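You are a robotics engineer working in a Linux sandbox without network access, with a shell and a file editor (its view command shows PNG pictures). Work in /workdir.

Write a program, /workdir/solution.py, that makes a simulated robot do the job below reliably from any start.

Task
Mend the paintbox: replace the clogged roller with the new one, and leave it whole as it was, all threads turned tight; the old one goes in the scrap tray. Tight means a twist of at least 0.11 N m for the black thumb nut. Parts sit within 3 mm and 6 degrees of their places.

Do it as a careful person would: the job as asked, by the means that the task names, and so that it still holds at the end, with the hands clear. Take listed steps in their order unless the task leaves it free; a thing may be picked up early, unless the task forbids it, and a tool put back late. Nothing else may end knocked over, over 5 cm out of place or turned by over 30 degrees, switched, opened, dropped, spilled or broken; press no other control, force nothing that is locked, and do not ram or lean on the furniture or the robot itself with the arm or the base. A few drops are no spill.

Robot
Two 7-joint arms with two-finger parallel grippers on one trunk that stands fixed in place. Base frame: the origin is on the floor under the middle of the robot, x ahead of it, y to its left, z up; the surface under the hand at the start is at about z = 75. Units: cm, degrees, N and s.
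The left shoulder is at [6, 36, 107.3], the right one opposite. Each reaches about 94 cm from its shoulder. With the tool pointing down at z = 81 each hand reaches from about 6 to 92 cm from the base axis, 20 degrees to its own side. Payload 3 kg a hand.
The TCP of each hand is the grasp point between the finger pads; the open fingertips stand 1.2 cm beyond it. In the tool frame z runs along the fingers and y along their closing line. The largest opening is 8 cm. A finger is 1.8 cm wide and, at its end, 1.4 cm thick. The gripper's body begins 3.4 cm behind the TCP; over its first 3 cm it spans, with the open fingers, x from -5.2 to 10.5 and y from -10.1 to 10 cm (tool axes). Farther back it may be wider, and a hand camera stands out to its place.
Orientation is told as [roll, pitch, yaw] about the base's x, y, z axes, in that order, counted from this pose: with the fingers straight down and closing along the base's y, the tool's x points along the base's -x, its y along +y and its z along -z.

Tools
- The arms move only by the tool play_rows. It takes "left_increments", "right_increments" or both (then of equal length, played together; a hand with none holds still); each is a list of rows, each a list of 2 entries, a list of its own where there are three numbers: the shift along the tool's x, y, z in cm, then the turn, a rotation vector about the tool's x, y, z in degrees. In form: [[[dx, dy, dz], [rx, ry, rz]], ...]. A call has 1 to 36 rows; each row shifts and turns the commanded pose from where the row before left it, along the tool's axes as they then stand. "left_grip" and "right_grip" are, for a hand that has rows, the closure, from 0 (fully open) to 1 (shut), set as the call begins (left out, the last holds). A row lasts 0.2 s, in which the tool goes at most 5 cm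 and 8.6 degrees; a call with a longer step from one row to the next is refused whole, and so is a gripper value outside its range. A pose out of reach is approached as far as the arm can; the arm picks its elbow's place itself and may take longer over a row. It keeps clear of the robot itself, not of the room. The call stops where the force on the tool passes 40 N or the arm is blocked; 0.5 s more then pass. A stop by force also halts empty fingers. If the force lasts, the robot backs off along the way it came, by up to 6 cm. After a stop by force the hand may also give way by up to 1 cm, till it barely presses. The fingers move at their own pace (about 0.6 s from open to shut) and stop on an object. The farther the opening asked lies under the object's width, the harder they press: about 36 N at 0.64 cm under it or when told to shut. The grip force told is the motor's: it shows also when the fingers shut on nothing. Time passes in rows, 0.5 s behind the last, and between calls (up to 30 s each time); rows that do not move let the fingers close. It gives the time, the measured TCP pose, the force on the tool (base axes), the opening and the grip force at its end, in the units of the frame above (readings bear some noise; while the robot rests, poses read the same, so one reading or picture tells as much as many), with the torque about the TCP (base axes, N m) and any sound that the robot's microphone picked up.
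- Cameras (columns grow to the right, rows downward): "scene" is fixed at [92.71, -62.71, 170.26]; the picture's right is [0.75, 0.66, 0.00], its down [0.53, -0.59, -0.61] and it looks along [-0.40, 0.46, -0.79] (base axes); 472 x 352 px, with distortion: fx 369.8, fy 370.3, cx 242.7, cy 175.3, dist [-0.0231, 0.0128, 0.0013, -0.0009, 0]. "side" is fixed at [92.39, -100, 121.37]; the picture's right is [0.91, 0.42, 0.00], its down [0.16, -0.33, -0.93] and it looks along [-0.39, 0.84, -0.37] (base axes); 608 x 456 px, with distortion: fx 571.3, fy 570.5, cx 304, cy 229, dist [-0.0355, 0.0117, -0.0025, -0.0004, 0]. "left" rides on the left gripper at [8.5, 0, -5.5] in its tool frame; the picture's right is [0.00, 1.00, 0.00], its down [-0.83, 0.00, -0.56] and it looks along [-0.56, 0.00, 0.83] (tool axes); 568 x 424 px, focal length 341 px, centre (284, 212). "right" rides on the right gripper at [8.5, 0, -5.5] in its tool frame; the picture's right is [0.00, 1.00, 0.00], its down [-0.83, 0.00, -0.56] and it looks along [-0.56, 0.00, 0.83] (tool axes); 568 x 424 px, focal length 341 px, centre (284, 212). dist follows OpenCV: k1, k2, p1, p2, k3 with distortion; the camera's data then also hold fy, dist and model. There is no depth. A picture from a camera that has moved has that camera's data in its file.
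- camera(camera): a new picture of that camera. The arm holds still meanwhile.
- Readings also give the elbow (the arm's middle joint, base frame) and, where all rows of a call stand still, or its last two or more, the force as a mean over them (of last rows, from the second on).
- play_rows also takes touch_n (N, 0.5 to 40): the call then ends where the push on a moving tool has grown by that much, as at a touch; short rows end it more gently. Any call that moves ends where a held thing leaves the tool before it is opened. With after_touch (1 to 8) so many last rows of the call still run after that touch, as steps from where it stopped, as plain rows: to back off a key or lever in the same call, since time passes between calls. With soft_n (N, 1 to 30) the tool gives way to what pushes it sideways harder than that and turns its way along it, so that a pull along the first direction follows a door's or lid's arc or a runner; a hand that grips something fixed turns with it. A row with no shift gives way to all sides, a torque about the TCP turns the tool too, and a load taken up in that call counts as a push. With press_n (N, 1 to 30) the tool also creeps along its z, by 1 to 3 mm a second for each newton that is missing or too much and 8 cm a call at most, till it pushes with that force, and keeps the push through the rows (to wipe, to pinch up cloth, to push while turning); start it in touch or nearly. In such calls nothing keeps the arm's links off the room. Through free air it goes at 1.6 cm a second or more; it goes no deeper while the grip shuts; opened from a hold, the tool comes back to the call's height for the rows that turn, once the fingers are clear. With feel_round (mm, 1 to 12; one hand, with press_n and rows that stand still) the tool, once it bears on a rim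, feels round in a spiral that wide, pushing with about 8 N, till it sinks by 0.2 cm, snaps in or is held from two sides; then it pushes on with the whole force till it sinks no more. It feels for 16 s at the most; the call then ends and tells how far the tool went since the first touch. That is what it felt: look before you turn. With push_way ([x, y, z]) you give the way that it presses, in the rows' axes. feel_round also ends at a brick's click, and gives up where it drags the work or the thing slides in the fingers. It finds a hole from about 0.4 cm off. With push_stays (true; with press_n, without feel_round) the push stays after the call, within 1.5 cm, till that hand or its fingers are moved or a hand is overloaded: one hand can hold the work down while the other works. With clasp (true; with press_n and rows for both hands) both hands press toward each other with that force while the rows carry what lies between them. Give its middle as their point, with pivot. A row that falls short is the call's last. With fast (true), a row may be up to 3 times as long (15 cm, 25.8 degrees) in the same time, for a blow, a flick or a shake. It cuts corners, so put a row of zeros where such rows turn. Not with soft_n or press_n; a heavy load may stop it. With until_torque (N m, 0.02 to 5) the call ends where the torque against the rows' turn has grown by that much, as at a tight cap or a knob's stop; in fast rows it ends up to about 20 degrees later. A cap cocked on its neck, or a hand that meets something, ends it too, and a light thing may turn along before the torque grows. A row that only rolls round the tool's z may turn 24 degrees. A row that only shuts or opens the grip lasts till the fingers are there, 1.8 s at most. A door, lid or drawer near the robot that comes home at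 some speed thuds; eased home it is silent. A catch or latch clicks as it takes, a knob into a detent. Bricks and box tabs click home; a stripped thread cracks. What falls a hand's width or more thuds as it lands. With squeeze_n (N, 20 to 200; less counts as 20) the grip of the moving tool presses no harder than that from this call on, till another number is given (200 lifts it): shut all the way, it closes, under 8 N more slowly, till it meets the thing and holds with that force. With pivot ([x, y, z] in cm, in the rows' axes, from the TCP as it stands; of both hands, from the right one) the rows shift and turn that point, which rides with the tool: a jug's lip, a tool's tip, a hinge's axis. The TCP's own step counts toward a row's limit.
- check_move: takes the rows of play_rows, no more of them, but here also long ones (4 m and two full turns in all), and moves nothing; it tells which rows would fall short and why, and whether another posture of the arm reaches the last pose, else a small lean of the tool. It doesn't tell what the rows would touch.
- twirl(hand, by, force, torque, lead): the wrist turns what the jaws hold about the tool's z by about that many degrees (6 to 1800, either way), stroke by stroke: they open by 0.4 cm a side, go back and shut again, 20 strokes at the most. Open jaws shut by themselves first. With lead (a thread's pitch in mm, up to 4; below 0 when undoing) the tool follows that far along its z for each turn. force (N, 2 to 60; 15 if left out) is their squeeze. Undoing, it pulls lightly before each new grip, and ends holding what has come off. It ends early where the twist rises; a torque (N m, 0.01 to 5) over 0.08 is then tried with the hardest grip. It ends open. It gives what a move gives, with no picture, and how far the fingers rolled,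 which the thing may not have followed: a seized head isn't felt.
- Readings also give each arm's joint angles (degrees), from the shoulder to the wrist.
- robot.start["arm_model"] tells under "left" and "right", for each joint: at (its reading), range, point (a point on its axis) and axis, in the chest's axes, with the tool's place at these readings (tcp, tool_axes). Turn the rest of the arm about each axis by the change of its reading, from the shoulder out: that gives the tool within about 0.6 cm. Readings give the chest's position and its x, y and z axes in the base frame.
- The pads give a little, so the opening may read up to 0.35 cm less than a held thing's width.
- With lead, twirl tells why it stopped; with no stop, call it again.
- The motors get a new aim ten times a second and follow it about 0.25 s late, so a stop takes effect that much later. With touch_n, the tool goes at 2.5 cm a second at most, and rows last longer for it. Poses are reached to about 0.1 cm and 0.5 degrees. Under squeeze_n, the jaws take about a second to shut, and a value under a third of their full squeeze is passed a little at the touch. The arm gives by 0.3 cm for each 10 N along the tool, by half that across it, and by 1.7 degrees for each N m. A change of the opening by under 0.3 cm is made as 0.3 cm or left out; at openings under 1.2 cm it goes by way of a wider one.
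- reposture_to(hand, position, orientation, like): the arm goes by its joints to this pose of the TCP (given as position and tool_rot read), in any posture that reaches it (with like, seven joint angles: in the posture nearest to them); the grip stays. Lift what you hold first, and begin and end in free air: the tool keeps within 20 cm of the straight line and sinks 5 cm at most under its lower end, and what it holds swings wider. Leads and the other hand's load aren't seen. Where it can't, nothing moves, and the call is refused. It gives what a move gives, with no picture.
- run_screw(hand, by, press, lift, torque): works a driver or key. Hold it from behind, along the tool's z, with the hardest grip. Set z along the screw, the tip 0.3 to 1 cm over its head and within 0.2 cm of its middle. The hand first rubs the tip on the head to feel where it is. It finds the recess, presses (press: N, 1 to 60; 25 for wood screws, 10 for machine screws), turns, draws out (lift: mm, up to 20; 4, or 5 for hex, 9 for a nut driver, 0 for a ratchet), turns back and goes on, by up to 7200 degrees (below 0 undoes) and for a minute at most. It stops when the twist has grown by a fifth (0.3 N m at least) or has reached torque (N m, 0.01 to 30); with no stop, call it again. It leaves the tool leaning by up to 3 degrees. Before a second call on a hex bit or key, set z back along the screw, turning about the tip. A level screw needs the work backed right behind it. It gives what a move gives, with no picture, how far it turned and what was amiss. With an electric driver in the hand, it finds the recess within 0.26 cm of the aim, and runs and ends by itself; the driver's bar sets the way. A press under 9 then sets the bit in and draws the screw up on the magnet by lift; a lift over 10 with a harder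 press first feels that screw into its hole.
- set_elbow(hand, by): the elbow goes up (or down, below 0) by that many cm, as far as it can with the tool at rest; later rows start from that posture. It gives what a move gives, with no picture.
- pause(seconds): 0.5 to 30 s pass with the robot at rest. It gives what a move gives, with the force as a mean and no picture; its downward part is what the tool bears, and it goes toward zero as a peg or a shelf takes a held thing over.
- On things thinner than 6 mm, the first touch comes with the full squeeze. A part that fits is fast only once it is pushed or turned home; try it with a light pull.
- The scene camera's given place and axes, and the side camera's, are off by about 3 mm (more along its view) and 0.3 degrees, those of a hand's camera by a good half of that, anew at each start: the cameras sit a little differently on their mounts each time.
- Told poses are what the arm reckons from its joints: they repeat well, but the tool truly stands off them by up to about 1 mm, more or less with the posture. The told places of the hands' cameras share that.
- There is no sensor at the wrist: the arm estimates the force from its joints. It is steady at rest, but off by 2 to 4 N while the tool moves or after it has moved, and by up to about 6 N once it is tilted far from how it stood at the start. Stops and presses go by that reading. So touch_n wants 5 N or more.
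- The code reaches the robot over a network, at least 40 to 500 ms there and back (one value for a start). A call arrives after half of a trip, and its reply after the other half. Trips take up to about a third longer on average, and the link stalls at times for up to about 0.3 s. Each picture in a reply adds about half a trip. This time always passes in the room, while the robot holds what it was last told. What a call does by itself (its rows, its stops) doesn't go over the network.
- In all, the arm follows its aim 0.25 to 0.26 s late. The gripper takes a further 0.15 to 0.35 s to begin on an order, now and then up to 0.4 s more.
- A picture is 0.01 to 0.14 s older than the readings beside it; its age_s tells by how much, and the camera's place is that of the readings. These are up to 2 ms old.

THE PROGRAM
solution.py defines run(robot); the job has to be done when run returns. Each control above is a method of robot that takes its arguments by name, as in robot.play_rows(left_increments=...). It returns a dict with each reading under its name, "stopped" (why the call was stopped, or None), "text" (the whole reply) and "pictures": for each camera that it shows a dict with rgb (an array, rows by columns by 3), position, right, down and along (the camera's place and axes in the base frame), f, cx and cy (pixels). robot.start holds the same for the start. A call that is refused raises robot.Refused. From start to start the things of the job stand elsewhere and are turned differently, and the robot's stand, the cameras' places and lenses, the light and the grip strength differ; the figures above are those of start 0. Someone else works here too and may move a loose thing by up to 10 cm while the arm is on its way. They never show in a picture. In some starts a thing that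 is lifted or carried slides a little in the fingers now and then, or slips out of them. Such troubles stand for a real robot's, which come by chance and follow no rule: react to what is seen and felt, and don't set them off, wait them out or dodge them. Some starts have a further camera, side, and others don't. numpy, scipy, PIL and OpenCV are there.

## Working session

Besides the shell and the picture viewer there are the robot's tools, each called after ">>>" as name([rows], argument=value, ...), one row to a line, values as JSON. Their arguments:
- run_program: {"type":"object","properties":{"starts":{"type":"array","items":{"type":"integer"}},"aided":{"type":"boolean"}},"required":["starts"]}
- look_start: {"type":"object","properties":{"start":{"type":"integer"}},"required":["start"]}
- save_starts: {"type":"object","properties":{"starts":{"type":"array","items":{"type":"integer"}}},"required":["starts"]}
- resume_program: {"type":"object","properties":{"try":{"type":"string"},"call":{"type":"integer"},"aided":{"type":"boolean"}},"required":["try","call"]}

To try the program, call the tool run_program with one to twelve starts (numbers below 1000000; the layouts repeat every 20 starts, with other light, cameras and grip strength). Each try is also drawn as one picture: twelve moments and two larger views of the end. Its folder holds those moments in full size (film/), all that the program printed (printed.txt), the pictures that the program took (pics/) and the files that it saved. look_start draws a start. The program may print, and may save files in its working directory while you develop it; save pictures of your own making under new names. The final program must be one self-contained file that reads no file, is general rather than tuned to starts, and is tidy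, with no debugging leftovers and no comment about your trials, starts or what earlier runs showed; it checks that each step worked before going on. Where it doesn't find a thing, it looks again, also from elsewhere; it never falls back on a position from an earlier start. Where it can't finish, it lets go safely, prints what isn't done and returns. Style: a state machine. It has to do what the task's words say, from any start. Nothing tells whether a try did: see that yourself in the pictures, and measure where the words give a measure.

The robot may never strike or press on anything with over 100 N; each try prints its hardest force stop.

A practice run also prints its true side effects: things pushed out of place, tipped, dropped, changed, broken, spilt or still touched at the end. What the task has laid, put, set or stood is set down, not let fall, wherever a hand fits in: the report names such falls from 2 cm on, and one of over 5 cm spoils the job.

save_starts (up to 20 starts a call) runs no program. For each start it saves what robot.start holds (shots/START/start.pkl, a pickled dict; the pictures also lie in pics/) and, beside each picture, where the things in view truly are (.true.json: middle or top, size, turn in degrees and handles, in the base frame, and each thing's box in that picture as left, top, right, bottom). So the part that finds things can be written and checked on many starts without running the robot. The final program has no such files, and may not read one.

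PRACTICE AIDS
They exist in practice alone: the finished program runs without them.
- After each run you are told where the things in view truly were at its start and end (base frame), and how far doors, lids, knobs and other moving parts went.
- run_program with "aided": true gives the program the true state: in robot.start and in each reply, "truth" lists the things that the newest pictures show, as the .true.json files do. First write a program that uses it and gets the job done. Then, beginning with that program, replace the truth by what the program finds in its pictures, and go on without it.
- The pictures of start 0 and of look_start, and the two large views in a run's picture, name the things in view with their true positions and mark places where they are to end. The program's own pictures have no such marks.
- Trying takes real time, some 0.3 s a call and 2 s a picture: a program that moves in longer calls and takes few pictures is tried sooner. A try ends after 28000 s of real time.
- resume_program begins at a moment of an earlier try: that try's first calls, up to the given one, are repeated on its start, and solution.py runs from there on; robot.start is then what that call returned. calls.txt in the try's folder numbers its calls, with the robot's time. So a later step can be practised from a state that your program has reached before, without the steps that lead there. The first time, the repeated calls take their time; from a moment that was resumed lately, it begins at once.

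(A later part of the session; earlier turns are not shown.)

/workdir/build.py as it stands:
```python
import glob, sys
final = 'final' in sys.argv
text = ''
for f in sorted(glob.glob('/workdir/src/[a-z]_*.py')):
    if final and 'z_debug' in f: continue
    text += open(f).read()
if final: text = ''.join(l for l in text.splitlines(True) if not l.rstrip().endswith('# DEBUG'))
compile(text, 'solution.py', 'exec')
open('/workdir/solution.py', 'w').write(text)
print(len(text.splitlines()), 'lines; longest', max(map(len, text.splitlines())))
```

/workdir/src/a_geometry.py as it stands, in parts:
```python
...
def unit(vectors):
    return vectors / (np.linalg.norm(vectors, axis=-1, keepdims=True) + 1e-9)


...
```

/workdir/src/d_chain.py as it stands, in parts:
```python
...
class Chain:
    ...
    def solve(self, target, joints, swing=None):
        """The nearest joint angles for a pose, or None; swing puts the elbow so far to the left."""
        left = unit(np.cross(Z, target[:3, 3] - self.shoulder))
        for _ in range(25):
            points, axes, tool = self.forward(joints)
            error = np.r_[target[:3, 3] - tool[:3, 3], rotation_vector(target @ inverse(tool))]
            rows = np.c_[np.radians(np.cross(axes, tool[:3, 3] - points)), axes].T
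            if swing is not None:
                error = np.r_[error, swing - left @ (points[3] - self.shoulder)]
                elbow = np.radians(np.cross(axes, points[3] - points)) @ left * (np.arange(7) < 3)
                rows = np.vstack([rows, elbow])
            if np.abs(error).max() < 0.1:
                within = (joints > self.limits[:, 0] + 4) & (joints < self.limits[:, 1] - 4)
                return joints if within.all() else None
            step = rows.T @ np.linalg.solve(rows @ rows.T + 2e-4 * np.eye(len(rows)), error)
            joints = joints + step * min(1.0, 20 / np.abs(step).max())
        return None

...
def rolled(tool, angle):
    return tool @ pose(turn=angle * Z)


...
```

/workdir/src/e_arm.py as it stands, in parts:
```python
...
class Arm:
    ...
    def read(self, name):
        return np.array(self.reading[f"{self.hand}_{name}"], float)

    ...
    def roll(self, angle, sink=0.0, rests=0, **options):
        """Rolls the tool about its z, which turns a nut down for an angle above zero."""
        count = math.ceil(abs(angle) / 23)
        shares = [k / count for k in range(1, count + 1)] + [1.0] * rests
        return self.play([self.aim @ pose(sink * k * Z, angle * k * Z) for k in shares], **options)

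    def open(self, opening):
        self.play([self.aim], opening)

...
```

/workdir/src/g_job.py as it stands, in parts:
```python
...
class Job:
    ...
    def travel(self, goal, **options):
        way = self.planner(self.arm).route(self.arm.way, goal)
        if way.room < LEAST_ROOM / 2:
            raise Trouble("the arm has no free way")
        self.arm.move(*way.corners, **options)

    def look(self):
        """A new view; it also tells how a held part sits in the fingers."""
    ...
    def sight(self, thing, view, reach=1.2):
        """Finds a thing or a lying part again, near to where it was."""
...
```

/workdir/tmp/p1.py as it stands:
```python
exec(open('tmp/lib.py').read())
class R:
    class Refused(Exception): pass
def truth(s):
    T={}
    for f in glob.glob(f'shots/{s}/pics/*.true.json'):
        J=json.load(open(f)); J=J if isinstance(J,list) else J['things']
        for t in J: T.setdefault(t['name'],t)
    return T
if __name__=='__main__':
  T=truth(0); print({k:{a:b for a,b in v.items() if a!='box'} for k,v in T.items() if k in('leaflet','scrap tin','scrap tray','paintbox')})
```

```bash
cd /workdir; cat src/f_things.py src/z_debug.py
```

```text
# ---------------------------------------------------------------- the things of the job

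def held(depth, yaw):
    """A part's pose in the tool's frame, with the part's origin so far beyond the TCP."""
    return inverse(downward(depth * Z, yaw))


def spins(step):
    return [pose(turn=angle * Z) for angle in range(0, 360, step)]


class Thing:
    """Something that stands on the table and may hold parts.  It has no frame until it is found."""

    def __init__(self, name, bare, yaw, yaw_range):
        self.name, self.bare, self.yaw_range = name, bare, yaw_range
        self.resting = upright(TABLE * Z, yaw)
        self.frame, self.parts = None, []

    def shape_with(self, parts):
        shape = Shape(self.bare.key or next((part.shape.key for part in parts), "wood"))
        shape.add(self.bare, np.eye(4))
        for part in parts:
            shape.add(part.shape, part.local)
        return shape

    @property
    def shape(self):
        return self.shape_with(self.parts)

    @property
    def levelled(self):
        return upright((*self.frame[:2, 3], TABLE), yaw_of(self.frame))


class Part:
    """A part of the paintbox.  Its local pose is told in the frame of what holds it."""
    SQUEEZE = 30

    def __init__(self, name, shape, home):
        self.name, self.shape, self.home = name, shape, home
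        self.holder, self.local = None, home

    @property
    def frame(self):
        return self.holder.frame @ self.local

    @frame.setter
    def frame(self, frame):
        self.local = inverse(self.holder.frame) @ frame

    def give_to(self, holder, local):
        if self.holder:
            self.holder.parts.remove(self)
        holder.parts.append(self)
        self.holder, self.local = holder, local


class Nut(Part):
    WIDTH, OPENING, SQUEEZE, HOVER, LYING_Z, REACH, YAW_PLAY = 2.15, 2.75, 20, 2.0, NUT_HALF, 0.0, 0
    GRIPS = [held(0.75, 0)]
    THREAD, PITCH = 0.6, 0.1
    tight = True


class Cover(Part):
    WIDTH, OPENING, HOVER, LYING_Z, REACH, YAW_PLAY = 3.35, 4.6, 2.3, 0.0, 4.0, 6
    GRIPS = [held(1.95, 0), held(1.95, 180)]


class Roller(Part):
    WIDTH, OPENING, HOVER, LYING_Z, REACH, YAW_PLAY = 3.15, 4.0, 3.0, DRUM_RADIUS, 0.0, 10
    GRIPS = [held(0.4, -90), held(0.4, 90)]


class BareMat:
    """How far each point of the table lies from anything but bare mat, as a view shows it."""
    CELL, CORNER, CELLS = 0.5, np.array([15.0, -45.0]), (120, 200)

    def __init__(self, view):
        mat = cv2.morphologyEx(view.colours["mat"], cv2.MORPH_CLOSE, np.ones((7, 7)))
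        self.points = self.CORNER + self.CELL * np.dstack(np.indices(self.CELLS))
        bare = sample(mat, view.project(np.dstack([self.points, np.full(self.CELLS, TABLE)]))) > 0.4
        self.clearance = self.CELL * cv2.distanceTransform(
            np.pad(bare, 1).astype(np.uint8), cv2.DIST_L2, 5)[1:-1, 1:-1]

    def frames_for(self, part, box, shoulder):
        """Spot by spot, the poses in which the part can lie on bare mat, handy to the box."""
        spots = self.points[::5, ::5][self.clearance[::5, ::5] > 4.5]
        from_box, from_shoulder = (np.linalg.norm(spots - point[:2], axis=1) for point in (box, shoulder))
        costs = np.abs(from_box - 17) + 0.3 * np.abs(from_shoulder - 45)
        for spot in spots[np.argsort(costs)[:60]]:
            frames = [pose((*spot, TABLE + part.LYING_Z)) @ spin for spin in spins(45)]
            ends = [place(frame, [part.REACH * X, -part.REACH * X])[:, :2] for frame in frames]
            clear = sample(self.clearance, ((np.array(ends) - self.CORNER) / self.CELL)[..., ::-1])
            yield [frame for frame, gaps in zip(frames, clear) if gaps.min() > 4.3]


# debugging aids (left out of the final build)
import time as _time
_TRUTH = {}
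_NAMES = {"paintbox": "paintbox", "scrap tray": "scrap tray", "roller rest": "roller rest", "cover": "roller cover",
          "first nut": "black thumb nut", "second nut": "black thumb nut", "clogged roller": "clogged roller", "new roller": "new roller",
          "leaflet": "leaflet", "press": "rivet press ram"}
_COUNT = [0]
def _r(v, n=2): return np.round(np.asarray(v, float), n).tolist()
def log_text(text): print("    " + text)
def log_call(arm, rows, options):
    r = arm.reading
    extra = " | ".join(l for l in r["text"].split("\n") if not l.startswith(("left_", "right_", "chest", "time")) and "allow" not in l)
    if extra and "as much as was asked" not in extra: print("    !!", r["time"], extra[:300])
def log_posture(arm, joints): print("    posture", arm.hand, _r(joints, 0), "->", _r(arm.read("joint angles"), 0), arm.reading["stopped"])
def log_look(arm, view, reply):
    _TRUTH["now"] = reply.get("truth") or []
    _COUNT[0] += 1
    import pickle, os
    ok, png = cv2.imencode(".png", reply["pictures"][arm.hand]["rgb"])
    with open("view_%03d.pkl" % _COUNT[0], "wb") as f:
        pickle.dump(dict(png=png, f=view.focus, centre=view.centre, tool=view.tool, mount=view.mount, opening=arm.opening, tint=view.tint, truth=_TRUTH["now"], hand=arm.hand), f)
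def log_state(job, state):
    if state.__name__ not in ("screw", "unscrew", "tighten") or not job.heights:
        print("%.0f %s %s %s" % (max(a.reading["time"] for a in job.arms), state.__name__.upper(), job.part.name if job.part else "", job.arm.hand))
def _truth(thing, frame):
    found = [t for t in _TRUTH.get("now", []) if t["name"] == _NAMES.get(thing.name) and "centre" in t]
    if not found: return ""
    t = min(found, key=lambda t: np.linalg.norm(np.array(t["centre"][:2]) - frame[:2, 3]))
    return "T%s %s/%s" % (t["centre"], t.get("yaw"), t.get("tilt"))
def log_fit(job, thing, fit, what):
    extra = ""
    if what == "in hand":
        local = inverse(job.hand.frame) @ fit.frame
        extra = "grip %s %s" % (_r(local[:3, 3], 3), _r(rotation_vector(local @ inverse(job.grip)), 1))
    if what == "seated":
        off = inverse(job.box.frame @ thing.local) @ fit.frame
        extra = "off %s %s" % (_r(off[:3, 3]), _r(rotation_vector(off), 1))
    print("    v%d %s %s %s yaw %.1f s%.2f c%.2f v%.2f m%.2f %s %s" % (_COUNT[0], what, thing.name, _r(fit.frame[:3, 3]), yaw_of(fit.frame), fit.support, fit.colour, fit.shown, fit.merit, extra, _truth(thing, fit.frame)))
def log_gauge(job, views, shape, others, before):
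    if len(views) < 2: return
    B = job.box.frame
    print("    v%d gauge %s yaw %.2f tilt %s moved %s sup %s whole %.2f %s" % (_COUNT[0], _r(B[:3, 3], 3), yaw_of(B), _r(B[:2, 2] * 57.3), _r((B - before)[:3, 3], 3), [round(Fit(v, shape, B, others).support, 2) for v in views],
          Fit(views[-1], job.box.shape, B, job.low_things(job.box, *job.box.parts)).support, _truth(job.box, B)))
def log_plan(job, plan): print("    plan", plan.arm.hand, "room %.1f" % plan.room, "joints", _r(plan.joints, 0), "stroke", plan.stance.stroke, "cpu %.0f" % _time.process_time())
def log_calibration(job, views):
    arm = job.arm
    print("    mount", _r((arm.mount - TOLD_MOUNT)[:3, 3]), _r(rotation_vector(arm.mount @ inverse(TOLD_MOUNT))), "box", _r(job.box.frame[:3, 3]),
          [_r((refine([v], job.box.shape, job.box.frame, np.array([1, 1, .2, 0, 0, 2])) - job.box.frame)[:3, 3]) for v in views], _truth(job.box, job.box.frame))
def log_pose(job, goal, what):
    arm = job.arm
    print("    %s err %s %s F %s open %.2f" % (what, _r((arm.tool - goal)[:3, 3]), _r(rotation_vector(arm.tool @ inverse(goal)), 1), _r(arm.read("force"), 1), arm.opening))
def log_torque(job, what):
    arm = job.arm
    _TRUTH["tq"] = _TRUTH.get("tq", "") + " %s T%.2f G%.0f Fz%.1f" % (what, arm.read("ft_torque")[2], arm.read("grasp_force"), arm.read("force")[2])
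    if what == "opened": print("   ", _TRUTH.pop("tq"))
```

```bash
cd /workdir; cat src/g_job.py
```

```text
# ---------------------------------------------------------------- the job

VANTAGES = [(50, 21), (42, 4), (46, 34), (58, 8)]
STROKES = (270, 180, 90)
FOUND, SEEN = 0.5, 0.45
BOX_PLAY = np.array([0, 0, 0.3, 0.3, 0.3, 0])
TIGHT_TWIST = 0.15
MOST_TROUBLES = 14

Stance = collections.namedtuple("Stance", "room way local stroke")
Plan = collections.namedtuple("Plan", "room arm joints grip stance")


class Job:
    """The state machine.  Each state is a method that returns the next one."""

    def __init__(self, robot):
        self.robot = robot
        self.arms = [Arm(robot, "left"), Arm(robot, "right")]
        self.table, self.hand = Thing("table", Shape(), 0, 0), Thing("hand", Shape(), 0, 0)
        self.table.frame = np.eye(4)
        self.box, self.tray = Thing("paintbox", BODY, 90, 90), Thing("scrap tray", TRAY, 0, 45)
        self.rest = Thing("roller rest", REST, 90, 90)
        self.leaflet, self.press = Thing("leaflet", LEAFLET, 0, 20), Thing("press", PRESS, 0, 0)
        self.cover = Cover("cover", COVER, pose(BODY_TOP * Z))
        self.old = Roller("clogged roller", OLD_ROLLER, pose(AXLE_Z * Z))
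        self.new = Roller("new roller", NEW_ROLLER, pose(AXLE_Z * Z))
        self.nuts = [Nut(name, NUT, pose((side * STUD_X, 0, COVER_TOP + NUT_HALF)))
                     for name, side in (("first nut", -1), ("second nut", 1))]
        for part in (self.old, self.cover, *self.nuts):
            part.give_to(self.box, part.home)
        self.new.give_to(self.rest, pose(REST_AXLE_Z * Z))
        self.part = self.target = self.grip = self.stance = self.mat = self.trouble = None
        self.heights, self.turned, self.failed_puts = [], 0.0, 0

    def run(self):
        state, troubles = self.survey, 0
        while state:
            try:
                log_state(self, state)  # DEBUG
                state = state()
            except (Trouble, self.robot.Refused) as trouble:
                print(f"Trouble in state {state.__name__}: {trouble}")
                self.trouble, troubles = trouble, troubles + 1
                state = None if state == self.give_up else (
                    self.recover if troubles <= MOST_TROUBLES else self.give_up)
        undone = [f"the {part.name} isn't done" for part, _ in self.tasks()]
        print("Not finished: " + "; ".join(undone) if undone else "The paintbox is mended.")

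    # ------------------------------------------------------------ what is known

    def tasks(self):
        """The (part, where it goes) pairs that are due, in their order."""
        closing = (self.cover, *self.nuts)
        tasks = [(self.old, self.tray)] if self.old.holder is not self.tray else []
        if self.new.holder is self.box:
            return tasks + [(part, self.box) for part in closing
                            if part.holder is not self.box or part in self.nuts and not part.tight]
        return ([(part, self.table) for part in closing[::-1] if part.holder is self.box]
                + tasks + [(self.new, self.box)])

    def low_things(self, *left_out):
        """The (shape, pose) pairs of the known things on the table and in the hand."""
        holders = [thing for thing in (self.box, self.tray, self.rest) if thing.frame is not None]
        parts = [part for holder in (*holders, self.table, self.hand) for part in holder.parts]
        return ([(thing.bare, thing.frame) for thing in holders if thing not in left_out]
                + [(part.shape, part.frame) for part in parts if part not in left_out])

    def planner(self, arm):
        tall = [(thing.bare, thing.frame) for thing in (self.leaflet, self.press)
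                if thing.frame is not None]
        return Planner(arm.chain, tall, self.low_things(self.part))

    # ------------------------------------------------------------ moving and looking

    def travel(self, goal, **options):
        way = self.planner(self.arm).route(self.arm.way, goal)
        if way.room < LEAST_ROOM / 2:
            raise Trouble("the arm has no free way")
        self.arm.move(*way.corners, **options)

    def look(self):
        """A new view; it also tells how a held part sits in the fingers."""
        view = self.arm.look()
        self.hand.frame = view.tool
        for part in self.hand.parts:
            self.check_grip()
            ranges = (0, 0, 0.5, 0, 0, 0) if part in self.nuts else (0.5, 0, 0.5, 0, 10, 0)
            fit = match(view, part.shape, part.frame, ranges, view.tool[:3, :3],
                        play=np.array([0, 0.02, 0, 0.3, 0, 0.3]))
            log_fit(self, part, fit, "in hand")  # DEBUG
            if fit.support < 0.5:
                raise Trouble(f"the {part.name} doesn't sit right in the fingers")
            part.frame = fit.frame
        return view

    def check_grip(self):
        if abs(self.arm.opening - self.part.WIDTH) > 0.25:
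            raise Trouble(f"the fingers don't hold the {self.part.name}")

    def sight(self, thing, view, reach=1.2):
        """Finds a thing or a lying part again, near to where it was."""
        if isinstance(thing, Part):
            guess, yaw, play, left_out = thing.frame, thing.YAW_PLAY, 0.0, [thing]
        else:
            guess, yaw, play, left_out = thing.levelled, 6, BOX_PLAY, [thing, *thing.parts]
        fit = match(view, thing.shape, guess, (reach, reach, 0, 0, 0, yaw),
                    others=self.low_things(*left_out), play=play)
        log_fit(self, thing, fit, "sight")  # DEBUG
        if fit.support < SEEN or fit.colour < 0.15:
            raise Lost(thing)
        thing.frame = fit.frame

    def gauge_box(self, views):
        """The box's pose from the edges of its body and nuts; the cover and the roller have play."""
        nuts = [nut for nut in self.nuts if nut.holder is self.box]
        shape, others = self.box.shape_with(nuts), self.low_things(self.box, *nuts)
        before = self.box.frame  # DEBUG
        self.box.frame = refine(views, shape, self.box.frame, BOX_PLAY + (0.3, 0.3, 0, 0, 0, 2),
                                others=others, reaches=(3, 2, 2))
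        log_gauge(self, views, shape, others, before)  # DEBUG

    def line_up(self, thing, tool_pose):
        """Brings the hand just over its work, by a look from above and one from close by.
        The box is first seen with the hand turned across it.  Returns the close view."""
        above = at_height(tool_pose(), CARRY_Z)
        if thing is self.box:
            planner = self.planner(self.arm)
            asides = [rolled(above, angle) for angle in sorted(
                (90, -90), key=lambda angle: abs(self.arm.chain.off_middle(rolled(above, angle))))]
            asides += [above @ pose(7 * side * Y) for side in (1, -1)] + [above]
            above = roomiest(planner.route(self.arm.way, aside) for aside in asides).tool
            if above is None:
                raise Trouble("the arm has no free way")
        self.travel(above)
        first = self.look()
        self.sight(thing, first)
        self.travel(shifted(tool_pose(), self.part.HOVER * Z))
        second = self.look()
        if thing is self.box:
            self.gauge_box([first, second])
            if Fit(second, thing.shape, thing.frame, self.low_things(thing, *thing.parts)).support < SEEN:
                raise Lost(thing)
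        else:
            self.sight(thing, second, 0.5)
        return second

    # ------------------------------------------------------------ planning

    def best_stance(self, planner, way, holder, choices, grip):
        """The roomiest way for the hand to work on the part at one of its local poses in a holder;
        the choices come in groups, the better ones first."""
        strokes = (0,) if self.part not in self.nuts else STROKES if holder is self.box else (90,)
        way, into_tool = Way(99.0, way.joints, way.tool, []), inverse(grip)

        def stances():
            for group, stroke in itertools.product(choices, strokes):
                tools = [(holder.frame @ local @ into_tool, local) for local in group]
                for tool, local in sorted(tools, key=lambda item: abs(planner.chain.off_middle(item[0]))):
                    visit = planner.visit(way, tool, stroke)
                    yield Stance(visit.room, visit, local, stroke)
        return roomiest(stances())

    def pick_stance(self, planner, way, grip):
        part = self.part
        choices = [[part.local @ spin for spin in spins(30)] if part in self.nuts else [part.local]]
        if part.holder is self.rest:
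            choices.append([part.local @ pose(turn=lean * Y) for lean in (-18, 18)])
        return self.best_stance(planner, way, part.holder, choices, grip)

    def put_stance(self, planner, way, grip):
        part = self.part
        if self.target is self.table:
            choices = self.mat.frames_for(part, self.box.frame[:3, 3], planner.chain.shoulder)
        elif self.target is self.tray:
            choices = [[pose((TRAY_FLOOR + part.LYING_Z) * Z) @ spin for spin in spins(45)]]
        elif part in self.nuts:
            choices = [[part.home @ spin for spin in spins(30)]]
        else:
            choices = [[part.home @ spin] for spin in spins(360 if part is self.cover else 180)]
        return self.best_stance(planner, way, self.target, choices, grip)

    def plans(self):
        """Ways to take the part and bring it to its target, those of the arm at work first."""
        for arm in sorted(self.arms, key=lambda arm: arm is not self.arm):
            planner = self.planner(arm)
            for joints, grip in itertools.product(arm.postures, self.part.GRIPS):
                pick = put = self.pick_stance(planner, Way(99.0, joints, arm.overview, []), grip)
                if pick.room >= LEAST_ROOM and self.part.holder is not self.target:
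                    put = self.put_stance(planner, pick.way, grip)
                yield Plan(min(pick.room, put.room), arm, joints, grip, pick)

    # ------------------------------------------------------------ states: finding things

    def survey(self):
        """Both hands look over the table from high up, from further places while a thing is missing."""
        for arm in self.arms:
            arm.move(at_height(arm.aim, HIGH_Z), arm.parked)
        merits = dict.fromkeys((self.box, self.rest, self.tray, self.leaflet, self.press), FOUND)
        for x, y in VANTAGES:
            missing = [thing for thing, merit in merits.items() if merit <= FOUND]
            for arm in self.arms if missing else ():
                arm.move(downward((x, y * arm.side, HIGH_Z), 0, 20))
                view = arm.look()
                arm.move(arm.parked)
                for thing in missing:
                    for fit in find(view, thing.shape, thing.resting, thing.yaw_range)[:1]:
                        log_fit(self, thing, fit, "survey")  # DEBUG
                        if fit.merit > merits[thing]:
                            merits[thing], thing.frame = fit.merit, fit.frame
        for thing in (self.box, self.rest, self.tray):
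            if thing.frame is None:
                print(f"The {thing.name} wasn't found.")
                return None
        return self.choose

    def choose(self):
        """Takes the next task, with a new look over the table."""
        self.travel(self.arm.overview)
        self.mat = BareMat(self.look())
        if not self.tasks():
            return self.finish
        self.part, self.target = self.tasks()[0]
        self.failed_puts = 0
        return self.plan

    def plan(self):
        """Picks the arm, its posture and its grip for the task."""
        plan = roomiest(self.plans())
        if plan.room < LEAST_ROOM:
            raise Trouble(f"neither arm has room to move the {self.part.name}")
        log_plan(self, plan)  # DEBUG
        if plan.arm is not self.arm:
            self.travel(self.arm.parked)
            self.arm = plan.arm
        self.travel(self.arm.overview, opening=self.part.OPENING)
        self.arm.take_posture(plan.joints)
        if not self.arm.calibrated:
            return self.calibrate
        self.grip, self.stance, self.part.local = plan.grip, plan.stance, plan.stance.local
        return self.approach

    def calibrate(self):
        """Finds how the camera truly sits on the hand, by rolling the hand over the box."""
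        arm, planner = self.arm, self.planner(self.arm)
        middles = sorted((downward(at_height(self.box.frame, CARRY_Z + 0.5)[:3, 3], yaw)
                          for yaw in range(0, 360, 30)), key=lambda tool: abs(arm.chain.off_middle(tool)))
        stance = roomiest(Stance(planner.visit(arm.way, middle, stroke).room, None, middle, stroke)
                          for stroke in STROKES for middle in middles)
        if stance.room < LEAST_ROOM:
            raise Trouble("the hand has no room over the paintbox")
        self.travel(rolled(stance.local, -stance.stroke / 2))
        views, frames = [], []
        for angle in (0, 1, 1, 1):
            if angle:
                arm.roll(stance.stroke / 3)
            views.append(self.look())
            self.sight(self.box, views[-1])
            frames.append(self.box.frame)
        if max(apart(frame, frames[0]) for frame in frames) > 1.2:
            raise Lost(self.box)
        arm.mount, self.box.frame = calibrate(views, self.box.shape, frames, ())
        arm.calibrated = True
        log_calibration(self, views)  # DEBUG
        return self.plan

    # ------------------------------------------------------------ states: taking a part

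    def approach(self):
        """Brings the open fingers down round the part."""
        part, arm = self.part, self.arm

        def tool_pose():
            return part.frame @ inverse(self.grip)
        self.line_up(self.box if part.holder is self.box else part, tool_pose)
        if abs(arm.lower(tool_pose(), 0.5, 8)) > 0.25:
            raise Trouble(f"the fingers met something beside the {part.name}")
        log_pose(self, tool_pose(), "at part")  # DEBUG
        if part not in self.nuts or part.holder is not self.box:
            return self.grasp
        arm.roll(self.stance.stroke / 2 * (-1 if self.target is self.box else 1))
        self.heights, self.turned = [], 0.0
        return self.screw if self.target is self.box else self.unscrew

    def grasp(self):
        """Shuts the fingers.  A nut is gripped twice, crosswise, which centres it on the hand."""
        part, arm = self.part, self.arm
        if part in self.nuts:
            arm.roll(-45)
            arm.shut(part.SQUEEZE)
            self.check_grip()
            centred = self.look().tool
            arm.open(part.OPENING)
            arm.roll(90)
        arm.shut(part.SQUEEZE)
        self.check_grip()
        if part in self.nuts:
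            self.grip = shifted(self.grip, X * (inverse(self.look().tool) @ centred)[0, 3])
        return self.lift

    def nut_height(self):
        """How far the nut between the fingers stands above its seat; the hand follows it."""
        nut, view, before = self.part, self.look(), self.box.frame
        rest = [part for part in self.box.parts if part is not nut]
        self.box.frame = refine([view], self.box.shape_with(rest), before, np.array([0.2, 0.2, 0, 0, 0, 3]),
                                others=[(NUT, nut.frame)], reaches=(6, 3, 2))
        guess = shifted(nut.frame, (view.tool - nut.frame)[:3, 3] * (1, 1, 0))
        fit = match(view, NUT, guess, (0, 0, 0.3, 0, 0, 0), others=self.low_things(nut))
        log_fit(self, nut, fit, "height")  # DEBUG
        log_text(f"box moved {_r((self.box.frame - before)[:3, 3])} {yaw_of(self.box.frame) - yaw_of(before):.1f} tool-stud {_r((view.tool - nut.frame)[:3, 3])}")  # DEBUG
        if fit.support < SEEN or abs(wrap(yaw_of(self.box.frame) - yaw_of(before))) > 4:
            raise Trouble(f"the {nut.name} or the paintbox has moved")
        nut.local = at_height(nut.local, (inverse(self.box.frame) @ fit.frame)[2, 3])
        return nut.local[2, 3] - nut.home[2, 3]

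    def stroke(self, angle, squeeze, sink):
        level = at_height(self.arm.aim, (self.part.frame @ inverse(self.part.GRIPS[0]))[2, 3])
        if abs(level[2, 3] - self.arm.aim[2, 3]) > 0.08:
            self.arm.move(level)
        self.arm.shut(squeeze)
        self.check_grip()
        self.arm.roll(angle, sink)
        self.turned += abs(angle)

    def unscrew(self):
        """One stroke that turns the nut up its stud, until it rises no more."""
        nut, arm = self.part, self.arm
        nut.tight = False
        height = self.nut_height()
        self.heights.append((self.turned, height))
        earlier = [height for turned, height in self.heights if turned <= self.turned - 450]
        log_text(f"turned {self.turned:.0f} height {height:.3f}")  # DEBUG
        if earlier and height - earlier[-1] < 0.05:
            if height < nut.THREAD - 0.15:
                raise Trouble(f"the {nut.name} doesn't turn")
            self.stroke(-45, nut.SQUEEZE, 0)
            return self.lift
        angle, squeeze = (self.stance.stroke, nut.SQUEEZE) if self.turned else (25, 36)
        rise = min(angle / 360 * nut.PITCH, nut.THREAD - (height - self.heights[0][1]))
        self.stroke(-angle, squeeze, -max(rise, 0))
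        arm.open(nut.OPENING)
        arm.roll(angle)
        return self.unscrew

    def lift(self):
        part, arm = self.part, self.arm
        self.hand.frame = arm.tool
        part.give_to(self.hand, self.grip)
        arm.move(shifted(arm.aim, part.HOVER * Z), step=0.4)
        arm.move(at_height(arm.aim, CARRY_Z), step=2)
        self.look()
        return self.carry

    # ------------------------------------------------------------ states: putting a part

    def carry(self):
        """Brings the held part over its target."""
        part, arm = self.part, self.arm
        self.stance = self.put_stance(self.planner(arm), arm.way, part.local)
        if self.stance.room < LEAST_ROOM / 2:
            raise Trouble(f"the hand has no room to put the {part.name} down")
        if self.target is self.table:
            self.travel(shifted(self.put_pose(), part.HOVER * Z))
            self.look()
        else:
            self.line_up(self.target, self.put_pose)
        return self.set_on_stud if part in self.nuts and self.target is self.box else self.set_down

    def put_pose(self):
        return self.target.frame @ self.stance.local @ inverse(self.part.local)

    def set_down(self):
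        part, arm, goal = self.part, self.arm, self.put_pose()
        arm.move(shifted(goal, (part.HOVER - 0.3) * Z))
        log_pose(self, goal, "over")  # DEBUG
        left = arm.lower(shifted(goal, -0.25 * Z), 0.15, 6) - 0.25
        log_pose(self, goal, "down")  # DEBUG
        self.check_grip()
        if left > 0.3:
            raise Trouble(f"the {part.name} met something {left:.1f} cm too high")
        part.give_to(self.target, self.stance.local)
        return self.release

    def set_on_stud(self):
        """Sets the nut on the stud and turns it backward till it sits on the thread's start."""
        nut, arm = self.part, self.arm
        goal = shifted(self.put_pose(), nut.THREAD * Z)
        arm.move(shifted(goal, 0.9 * Z))
        log_pose(self, goal, "over")  # DEBUG
        arm.lower(shifted(goal, -0.15 * Z), 0.15, 6)
        log_pose(self, goal, "down")  # DEBUG
        arm.roll(-self.stance.stroke / 2)
        log_pose(self, goal, "back")  # DEBUG
        self.check_grip()
        if arm.tool[2, 3] - goal[2, 3] > 0.15:
            raise Trouble(f"the {nut.name} didn't go onto its stud")
        nut.give_to(self.box, shifted(self.stance.local, nut.THREAD * Z))
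        self.heights, self.turned = [], 0.0
        return self.screw

    def screw(self):
        """One stroke that runs the nut down its stud, until it is nearly seated."""
        nut, arm = self.part, self.arm
        height = self.nut_height()
        self.heights.append((self.turned, height))
        log_text(f"turned {self.turned:.0f} height {height:.3f}")  # DEBUG
        earlier = [height for turned, height in self.heights if turned <= self.turned - 700]
        if earlier and earlier[-1] - height < 0.05:
            raise Trouble(f"the {nut.name} doesn't go down its stud")
        counted = min(nut.THREAD, self.heights[0][1] + 0.05) - self.turned / 360 * nut.PITCH
        angle = min(self.stance.stroke, max(counted, height - 0.08) / nut.PITCH * 360 - 40)
        if angle < 40:
            self.heights, self.turned = [], 0.0
            return self.tighten
        self.stroke(angle, nut.SQUEEZE, angle / 360 * nut.PITCH)
        arm.open(nut.OPENING)
        arm.roll(-angle)
        return self.screw

    def tighten(self):
        """One short, firm stroke; the nut is tight once it has held against two of them."""
        nut, arm = self.part, self.arm
        arm.shut(30)
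        self.check_grip()
        log_torque(self, "shut")  # DEBUG
        arm.roll(35, rests=4)
        twist = arm.read("ft_torque")[2]
        log_torque(self, "rolled")  # DEBUG
        arm.play([arm.aim] * 6, nut.OPENING)
        twist -= arm.read("ft_torque")[2]
        log_torque(self, "opened")  # DEBUG
        arm.roll(-35)
        self.turned += 35
        height = self.nut_height()
        self.heights.append(twist)
        log_text(f"turned {self.turned:.0f} height {height:.3f} twist {twist:.2f}")  # DEBUG
        if len(self.heights) > 1 and min(self.heights[-2:]) >= TIGHT_TWIST and height < 0.12:
            nut.tight = True
            return self.release
        if self.turned > 400:
            nut.tight = True  # DEBUG
            return self.release  # DEBUG
            raise Trouble(f"the {nut.name} doesn't get tight")
        return self.tighten

    def release(self):
        """Lets go, rises, and checks that the part lies where it should."""
        part, arm = self.part, self.arm
        arm.open(part.OPENING)
        arm.move(shifted(arm.aim, (part.HOVER + 0.7) * Z), step=0.7)
        view = self.look()
        if part.holder is not self.box:
            self.sight(part, view)
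            return self.choose
        self.sight(self.box, view, 0.5)
        self.gauge_box([view])
        fit = match(view, part.shape, part.frame, (0.3, 0.3, 0.3, 0, 0, 0), others=self.low_things(part),
                    play=np.array([0, 0, 0, 2, 2, part.YAW_PLAY]))
        log_fit(self, part, fit, "seated")  # DEBUG
        return self.choose

    # ------------------------------------------------------------ states: trouble and the end

    def recover(self):
        return self.give_up

    def finish(self):
        self.travel(self.arm.parked)

    def give_up(self):
        return None


def run(robot):
    Job(robot).run()
```

```bash
cd /workdir; cat tmp/lib.py; cat tmp/p2.py; ls runs; ls runs/011_start0 | head -30
```

```text
import sys, glob, pickle, json, time, os
sys.path.insert(0,'/workdir/tmp'); sys.path.insert(0,'/workdir/dev')
for _f in sorted(glob.glob('/workdir/src/[a-z]_*.py')): exec(compile(open(_f).read(),_f,'exec'))
from base import rot_of
def cam_of(p):
    C=np.eye(4); C[:3,0]=p['right']; C[:3,1]=p['down']; C[:3,2]=p['along']; C[:3,3]=p['position']
    u,_,v=np.linalg.svd(C[:3,:3]); C[:3,:3]=u@v; return C
NOM=np.eye(4); NOM[:3,0]=[0,1,0]; NOM[:3,2]=[-.5625,0,.8268]; NOM[:3,1]=np.cross(NOM[:3,2],NOM[:3,0]); NOM[:3,3]=[8.5,0,-5.52]
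def getview(f,opening=None,tint=None):
    p=pickle.load(open(f,'rb')); C=cam_of(p); h=p.get('hand'); r=p.get('read',{})
    if h and h+'_position' in r:
        T=np.eye(4); T[:3,:3]=rot_of(r[h+'_tool_rot']); T[:3,3]=r[h+'_position']; M=inverse(T)@C; op=r[h+'_opening']
    else: M=NOM.copy(); T=C@inverse(M); op=opening or 8
    v=View(p,T,M,op,tint); v.rgb=p['rgb']; v.truth=p.get('truth') or []
    return v
def tru(v,name):
    out=[]
    for t in v.truth:
        if t['name']==name:
            c=np.array(t['centre'],float)
            if name in('paintbox','scrap tray','roller rest','roller cover'): c[2]=t['foot_top_z'][0]
            out.append(upright(c,t['yaw']))
    return out
def draw(v,items,scale=2,others=(),crop=None):
    im=cv2.resize(np.ascontiguousarray(v.rgb[:,:,::-1]),None,fx=scale,fy=scale,interpolation=cv2.INTER_CUBIC)
    cs,_=cv2.findContours(cv2.resize(v.free,None,fx=scale,fy=scale).astype(np.uint8),cv2.RETR_LIST,cv2.CHAIN_APPROX_SIMPLE); cv2.drawContours(im,cs,-1,(255,0,255),1)
    for sh,T in items:
        e,m=v.features(sh,T,[i for i in list(items)+list(others) if i[1] is not T])
        if len(e):
            for q in (v.project(place(T,e[:,:3]))+.5)*scale-.5: cv2.circle(im,(int(round(q[0]*16)),int(round(q[1]*16))),16,(0,0,255),-1,cv2.LINE_AA,4)
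    return im
def sheet(ims,out,cols):
    h=max(i.shape[0] for i in ims);w=max(i.shape[1] for i in ims); rows=(len(ims)+cols-1)//cols
    M=np.zeros((rows*h,cols*w,3),np.uint8)
    for k,i in enumerate(ims): M[(k//cols)*h:(k//cols)*h+i.shape[0],(k%cols)*w:(k%cols)*w+i.shape[1]]=i
    cv2.imwrite(out,M)
def whole(roller=OLD_ROLLER,nuts=(-1,1),cover=True):
    s=Shape('navy').add(BODY,np.eye(4))
    if roller: s.add(roller,pose(AXLE_Z*Z))
    if cover: s.add(COVER,pose(BODY_TOP*Z))
    for k in nuts: s.add(NUT,pose((k*STUD_X,0,COVER_TOP+NUT_HALF)))
    return s
S8=[21,24,26,27,28,30,31,33]
__name__='x'; exec(open('tmp/p1.py').read())
def log_text(t): pass
def setup(s,shift=None):
    r=R(); r.start=pickle.load(open(f'shots/{s}/start.pkl','rb')); J=Job(r); T=truth(s)
    J.box.frame=upright([*T['paintbox']['centre'][:2],75],T['paintbox']['yaw'])
    J.rest.frame=upright([*T['new roller']['centre'][:2],75],T['new roller']['yaw'])
    J.tray.frame=upright([*T['scrap tin']['top'][:2],75],T['scrap tin']['yaw'])
    if 'leaflet' in T: J.leaflet.frame=upright([*T['leaflet']['centre'][:2],75],T['leaflet']['yaw']+90)@pose((-9.6,0,0))
    if 'rivet press ram' in T: J.press.frame=pose([*T['rivet press ram']['centre'][:2],75])
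    return J,T
class Mat(BareMat):
    def __init__(self,J):
        self.points = self.CORNER + self.CELL * np.dstack(np.indices(self.CELLS))
        P=np.dstack([self.points,np.full(self.CELLS,75.3)]); rx=J.press.frame[0,3] if J.press.frame is not None else 75
        ry=J.press.frame[1,3] if J.press.frame is not None else 30
        bare=(P[...,0]>max(rx-44,26))&(P[...,0]<rx-14)&(P[...,1]>ry-47)
        for sh,f in J.low_things(): bare&=sh.distance(place(inverse(f),P))>1.2
        self.clearance = self.CELL * cv2.distanceTransform(np.pad(bare, 1).astype(np.uint8), cv2.DIST_L2, 5)[1:-1, 1:-1]
def simulate(J):
    out=[]
    while J.tasks():
        J.part,J.target=J.tasks()[0]; J.mat=Mat(J); t=time.time(); p=roomiest(J.plans())
        if p.room<LEAST_ROOM: out.append('FAIL %s'%J.part.name); break
        J.arm=p.arm; put=J.put_stance(J.planner(p.arm),p.stance.way,p.grip); pts,_,tool=p.arm.chain.forward(p.joints)
        sw=unit(np.cross(Z,tool[:3,3]-p.arm.chain.shoulder))@(pts[3]-p.arm.chain.shoulder)
        hi=max(c[2,3] for c in put.way.corners)
        out.append('%s%d:%.1f/%d%s%s'%(p.arm.hand[0].upper(),round(sw),p.room,max(p.stance.stroke,put.stroke),'^' if hi>90 else '',' (%.0fs)'%(time.time()-t) if time.time()-t>3 else ''))
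        J.part.give_to(J.target,put.local)
    return ' '.join(out)
if len(sys.argv)<2:
  for s in range(20):
    J,T=setup(s); print(s,'L' if 'leaflet' in T else '-','P' if J.press.frame is not None else '-',simulate(J),flush=True)
002_start0
003_start0
004_start0
005_start0
006_start0
007_start0
008_start0
009_start0
010_start21
010_start24
010_start26
010_start27
010_start28
010_start30
010_start31
010_start33
011_start0
011_start28
012_start28
013_start28
calls.txt
film
film.png
pics
printed.txt
solution.py
view_001.pkl
view_002.pkl
view_003.pkl
view_004.pkl
view_005.pkl
view_006.pkl
view_007.pkl
```

View /workdir/start0/pics/000_scene.png

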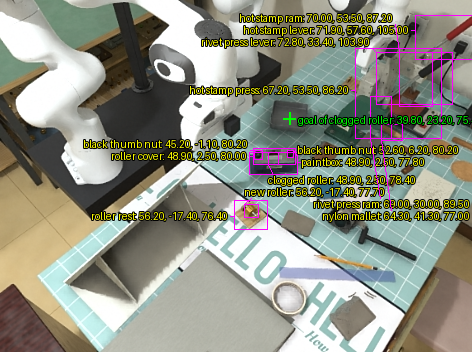

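```bash
cd /workdir; cat runs/011_start0/printed.txt | tail -30; tail -8 runs/011_start0/calls.txt | cut -c1-400; cat tmp/p3.py; cat tmp/p1.py | head -30
```

```text
0 SURVEY  left
    v1 survey paintbox [49.07, 2.51, 75.0] yaw 44.6 s0.92 c0.69 v1.00 m0.76  T[48.9, 2.5, 77.8] 44.0/0
    v1 survey roller rest [56.49, -17.57, 75.0] yaw 81.3 s0.81 c0.61 v1.00 m0.63  
    v1 survey scrap tray [39.78, 23.4, 75.0] yaw 31.6 s0.84 c0.99 v1.00 m0.84  
    v1 survey leaflet [31.37, 10.37, 75.0] yaw 1.6 s0.43 c0.40 v0.89 m0.27  
    v1 survey press [69.12, 30.13, 75.0] yaw -0.0 s0.97 c0.50 v1.00 m0.69  T[69.0, 30.0, 89.5] None/None
    v2 survey paintbox [48.81, 2.52, 75.0] yaw 44.7 s0.93 c0.85 v1.00 m0.85  T[48.9, 2.5, 77.8] 44.0/0
    v2 survey roller rest [56.24, -17.32, 75.0] yaw 81.3 s0.75 c0.59 v1.00 m0.58  T[56.2, -17.4, 76.4] 81.0/0
    v2 survey scrap tray [60.67, -41.04, 75.0] yaw -0.3 s0.66 c0.75 v1.00 m0.57  
    v2 survey leaflet [33.11, -45.11, 75.0] yaw 2.6 s0.85 c0.80 v0.65 m0.76  T[42.7, -44.7, 88.3] -88.0/0
23 CHOOSE  left
39 PLAN second nut left
    plan left room 2.6 joints [2.0, -2.0, 30.0, 104.0, 12.0, 95.0, 31.0] stroke 270 cpu 20
    posture left [2.0, -2.0, 30.0, 104.0, 12.0, 95.0, 31.0] -> [12.0, -2.0, 21.0, 104.0, 12.0, 95.0, 32.0] None
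42 CALIBRATE second nut left
    v4 sight paintbox [48.81, 2.54, 75.29] yaw 44.7 s0.91 c0.96 v0.91 m0.90  T[48.9, 2.5, 77.8] 44.0/0
    v5 sight paintbox [48.89, 2.75, 75.31] yaw 44.8 s0.90 c0.83 v1.00 m0.81  T[48.9, 2.5, 77.8] 44.0/0
    v6 sight paintbox [49.07, 2.69, 75.32] yaw 44.7 s0.94 c0.92 v0.92 m0.90  T[48.9, 2.5, 77.8] 44.0/0
    v7 sight paintbox [48.98, 2.45, 75.28] yaw 44.7 s0.93 c0.81 v1.00 m0.84  T[48.9, 2.5, 77.8] 44.0/0
    mount [-0.14, -0.04, 0.33] [0.06, -0.08, -0.01] box [48.93, 2.62, 75.0] [[0.01, -0.0, -0.01], [0.01, 0.02, 0.03], [-0.01, 0.01, 0.01], [-0.03, -0.01, -0.03]] T[48.9, 2.5, 77.8] 44.0/0
55 PLAN second nut left
    plan right room 2.8 joints [3.0, -2.0, 30.0, 104.0, 12.0, 95.0, 31.0] stroke 270 cpu 22
Trouble in state plan: the arm has no free way
55 RECOVER second nut left
55 GIVE_UP second nut left
Not finished: the second nut isn't done; the first nut isn't done; the cover isn't done; the clogged roller isn't done; the new roller isn't done
20 48.8 s play_rows
21 48.9 s camera
22 50.8 s play_rows
23 51.7 s play_rows
24 51.9 s camera
25 53.8 s play_rows
26 54.7 s play_rows
27 54.8 s camera
import sys; sys.argv=['a','b']; exec(open('tmp/p2.py').read())
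J,T=setup(0); a=J.arms[0]; J.leaflet.frame=upright((33.1,-45.1,75),2.6); J.part=J.nuts[1]; P=J.planner(a)
o=downward((45,6,117),0,20); q=a.chain.solve(o,np.array([12.0, -2.0, 21.0, 104.0, 12.0, 95.0, 32.0]))
for y in (-60,-90):
  w=Way(99,q,o,[]); mid=downward((48.9,2.5,85),y)
  w=P.route(w,rolled(mid,-135)); print(w.room); w=P.follow(w,[rolled(mid,135)]); print(w.room,w.joints.round())
  w=w._replace(room=99); r=P.route(w,a.parked); print(r.room); r=P.route(w,a.overview); print(r.room)
exec(open('tmp/lib.py').read())
class R:
    class Refused(Exception): pass
def truth(s):
    T={}
    for f in glob.glob(f'shots/{s}/pics/*.true.json'):
        J=json.load(open(f)); J=J if isinstance(J,list) else J['things']
        for t in J: T.setdefault(t['name'],t)
    return T
if __name__=='__main__':
  T=truth(0); print({k:{a:b for a,b in v.items() if a!='box'} for k,v in T.items() if k in('leaflet','scrap tin','scrap tray','paintbox')})
```

```bash
cd /workdir; python3 - <<'E'
import re
p='src/d_chain.py'; s=open(p).read()
s=s.replace('''        left = unit(np.cross(Z, target[:3, 3] - self.shoulder))
        for _ in range(25):''','''        left = unit(np.cross(Z, target[:3, 3] - self.shoulder))
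        low, high = np.minimum(self.limits[:, 0] + 4, joints - 1), np.maximum(self.limits[:, 1] - 4, joints + 1)
        for _ in range(25):''')
s=s.replace('''                within = (joints > self.limits[:, 0] + 4) & (joints < self.limits[:, 1] - 4)
                return joints if within.all() else None''','''                return joints if ((joints > low) & (joints < high)).all() else None''')
open(p,'w').write(s)
p='src/g_job.py'; s=open(p).read()
s=s.replace('''        self.travel(rolled(stance.local, -stance.stroke / 2))
        views, frames = [], []
        for angle in (0, 1, 1, 1):
            if angle:
                arm.roll(stance.stroke / 3)
            views.append(self.look())
            self.sight(self.box, views[-1])
            frames.append(self.box.frame)
''','''        self.travel(stance.local)
        views, frames = [], []
        for share in (-1 / 2, 1 / 3, 1 / 3, 1 / 3):
            arm.roll(share * stance.stroke)
            views.append(self.look())
            self.sight(self.box, views[-1])
            frames.append(self.box.frame)
        arm.roll(-stance.stroke / 2)
''')
open(p,'w').write(s)
E
python3 build.py
```

```text
1494 lines; longest 227
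```

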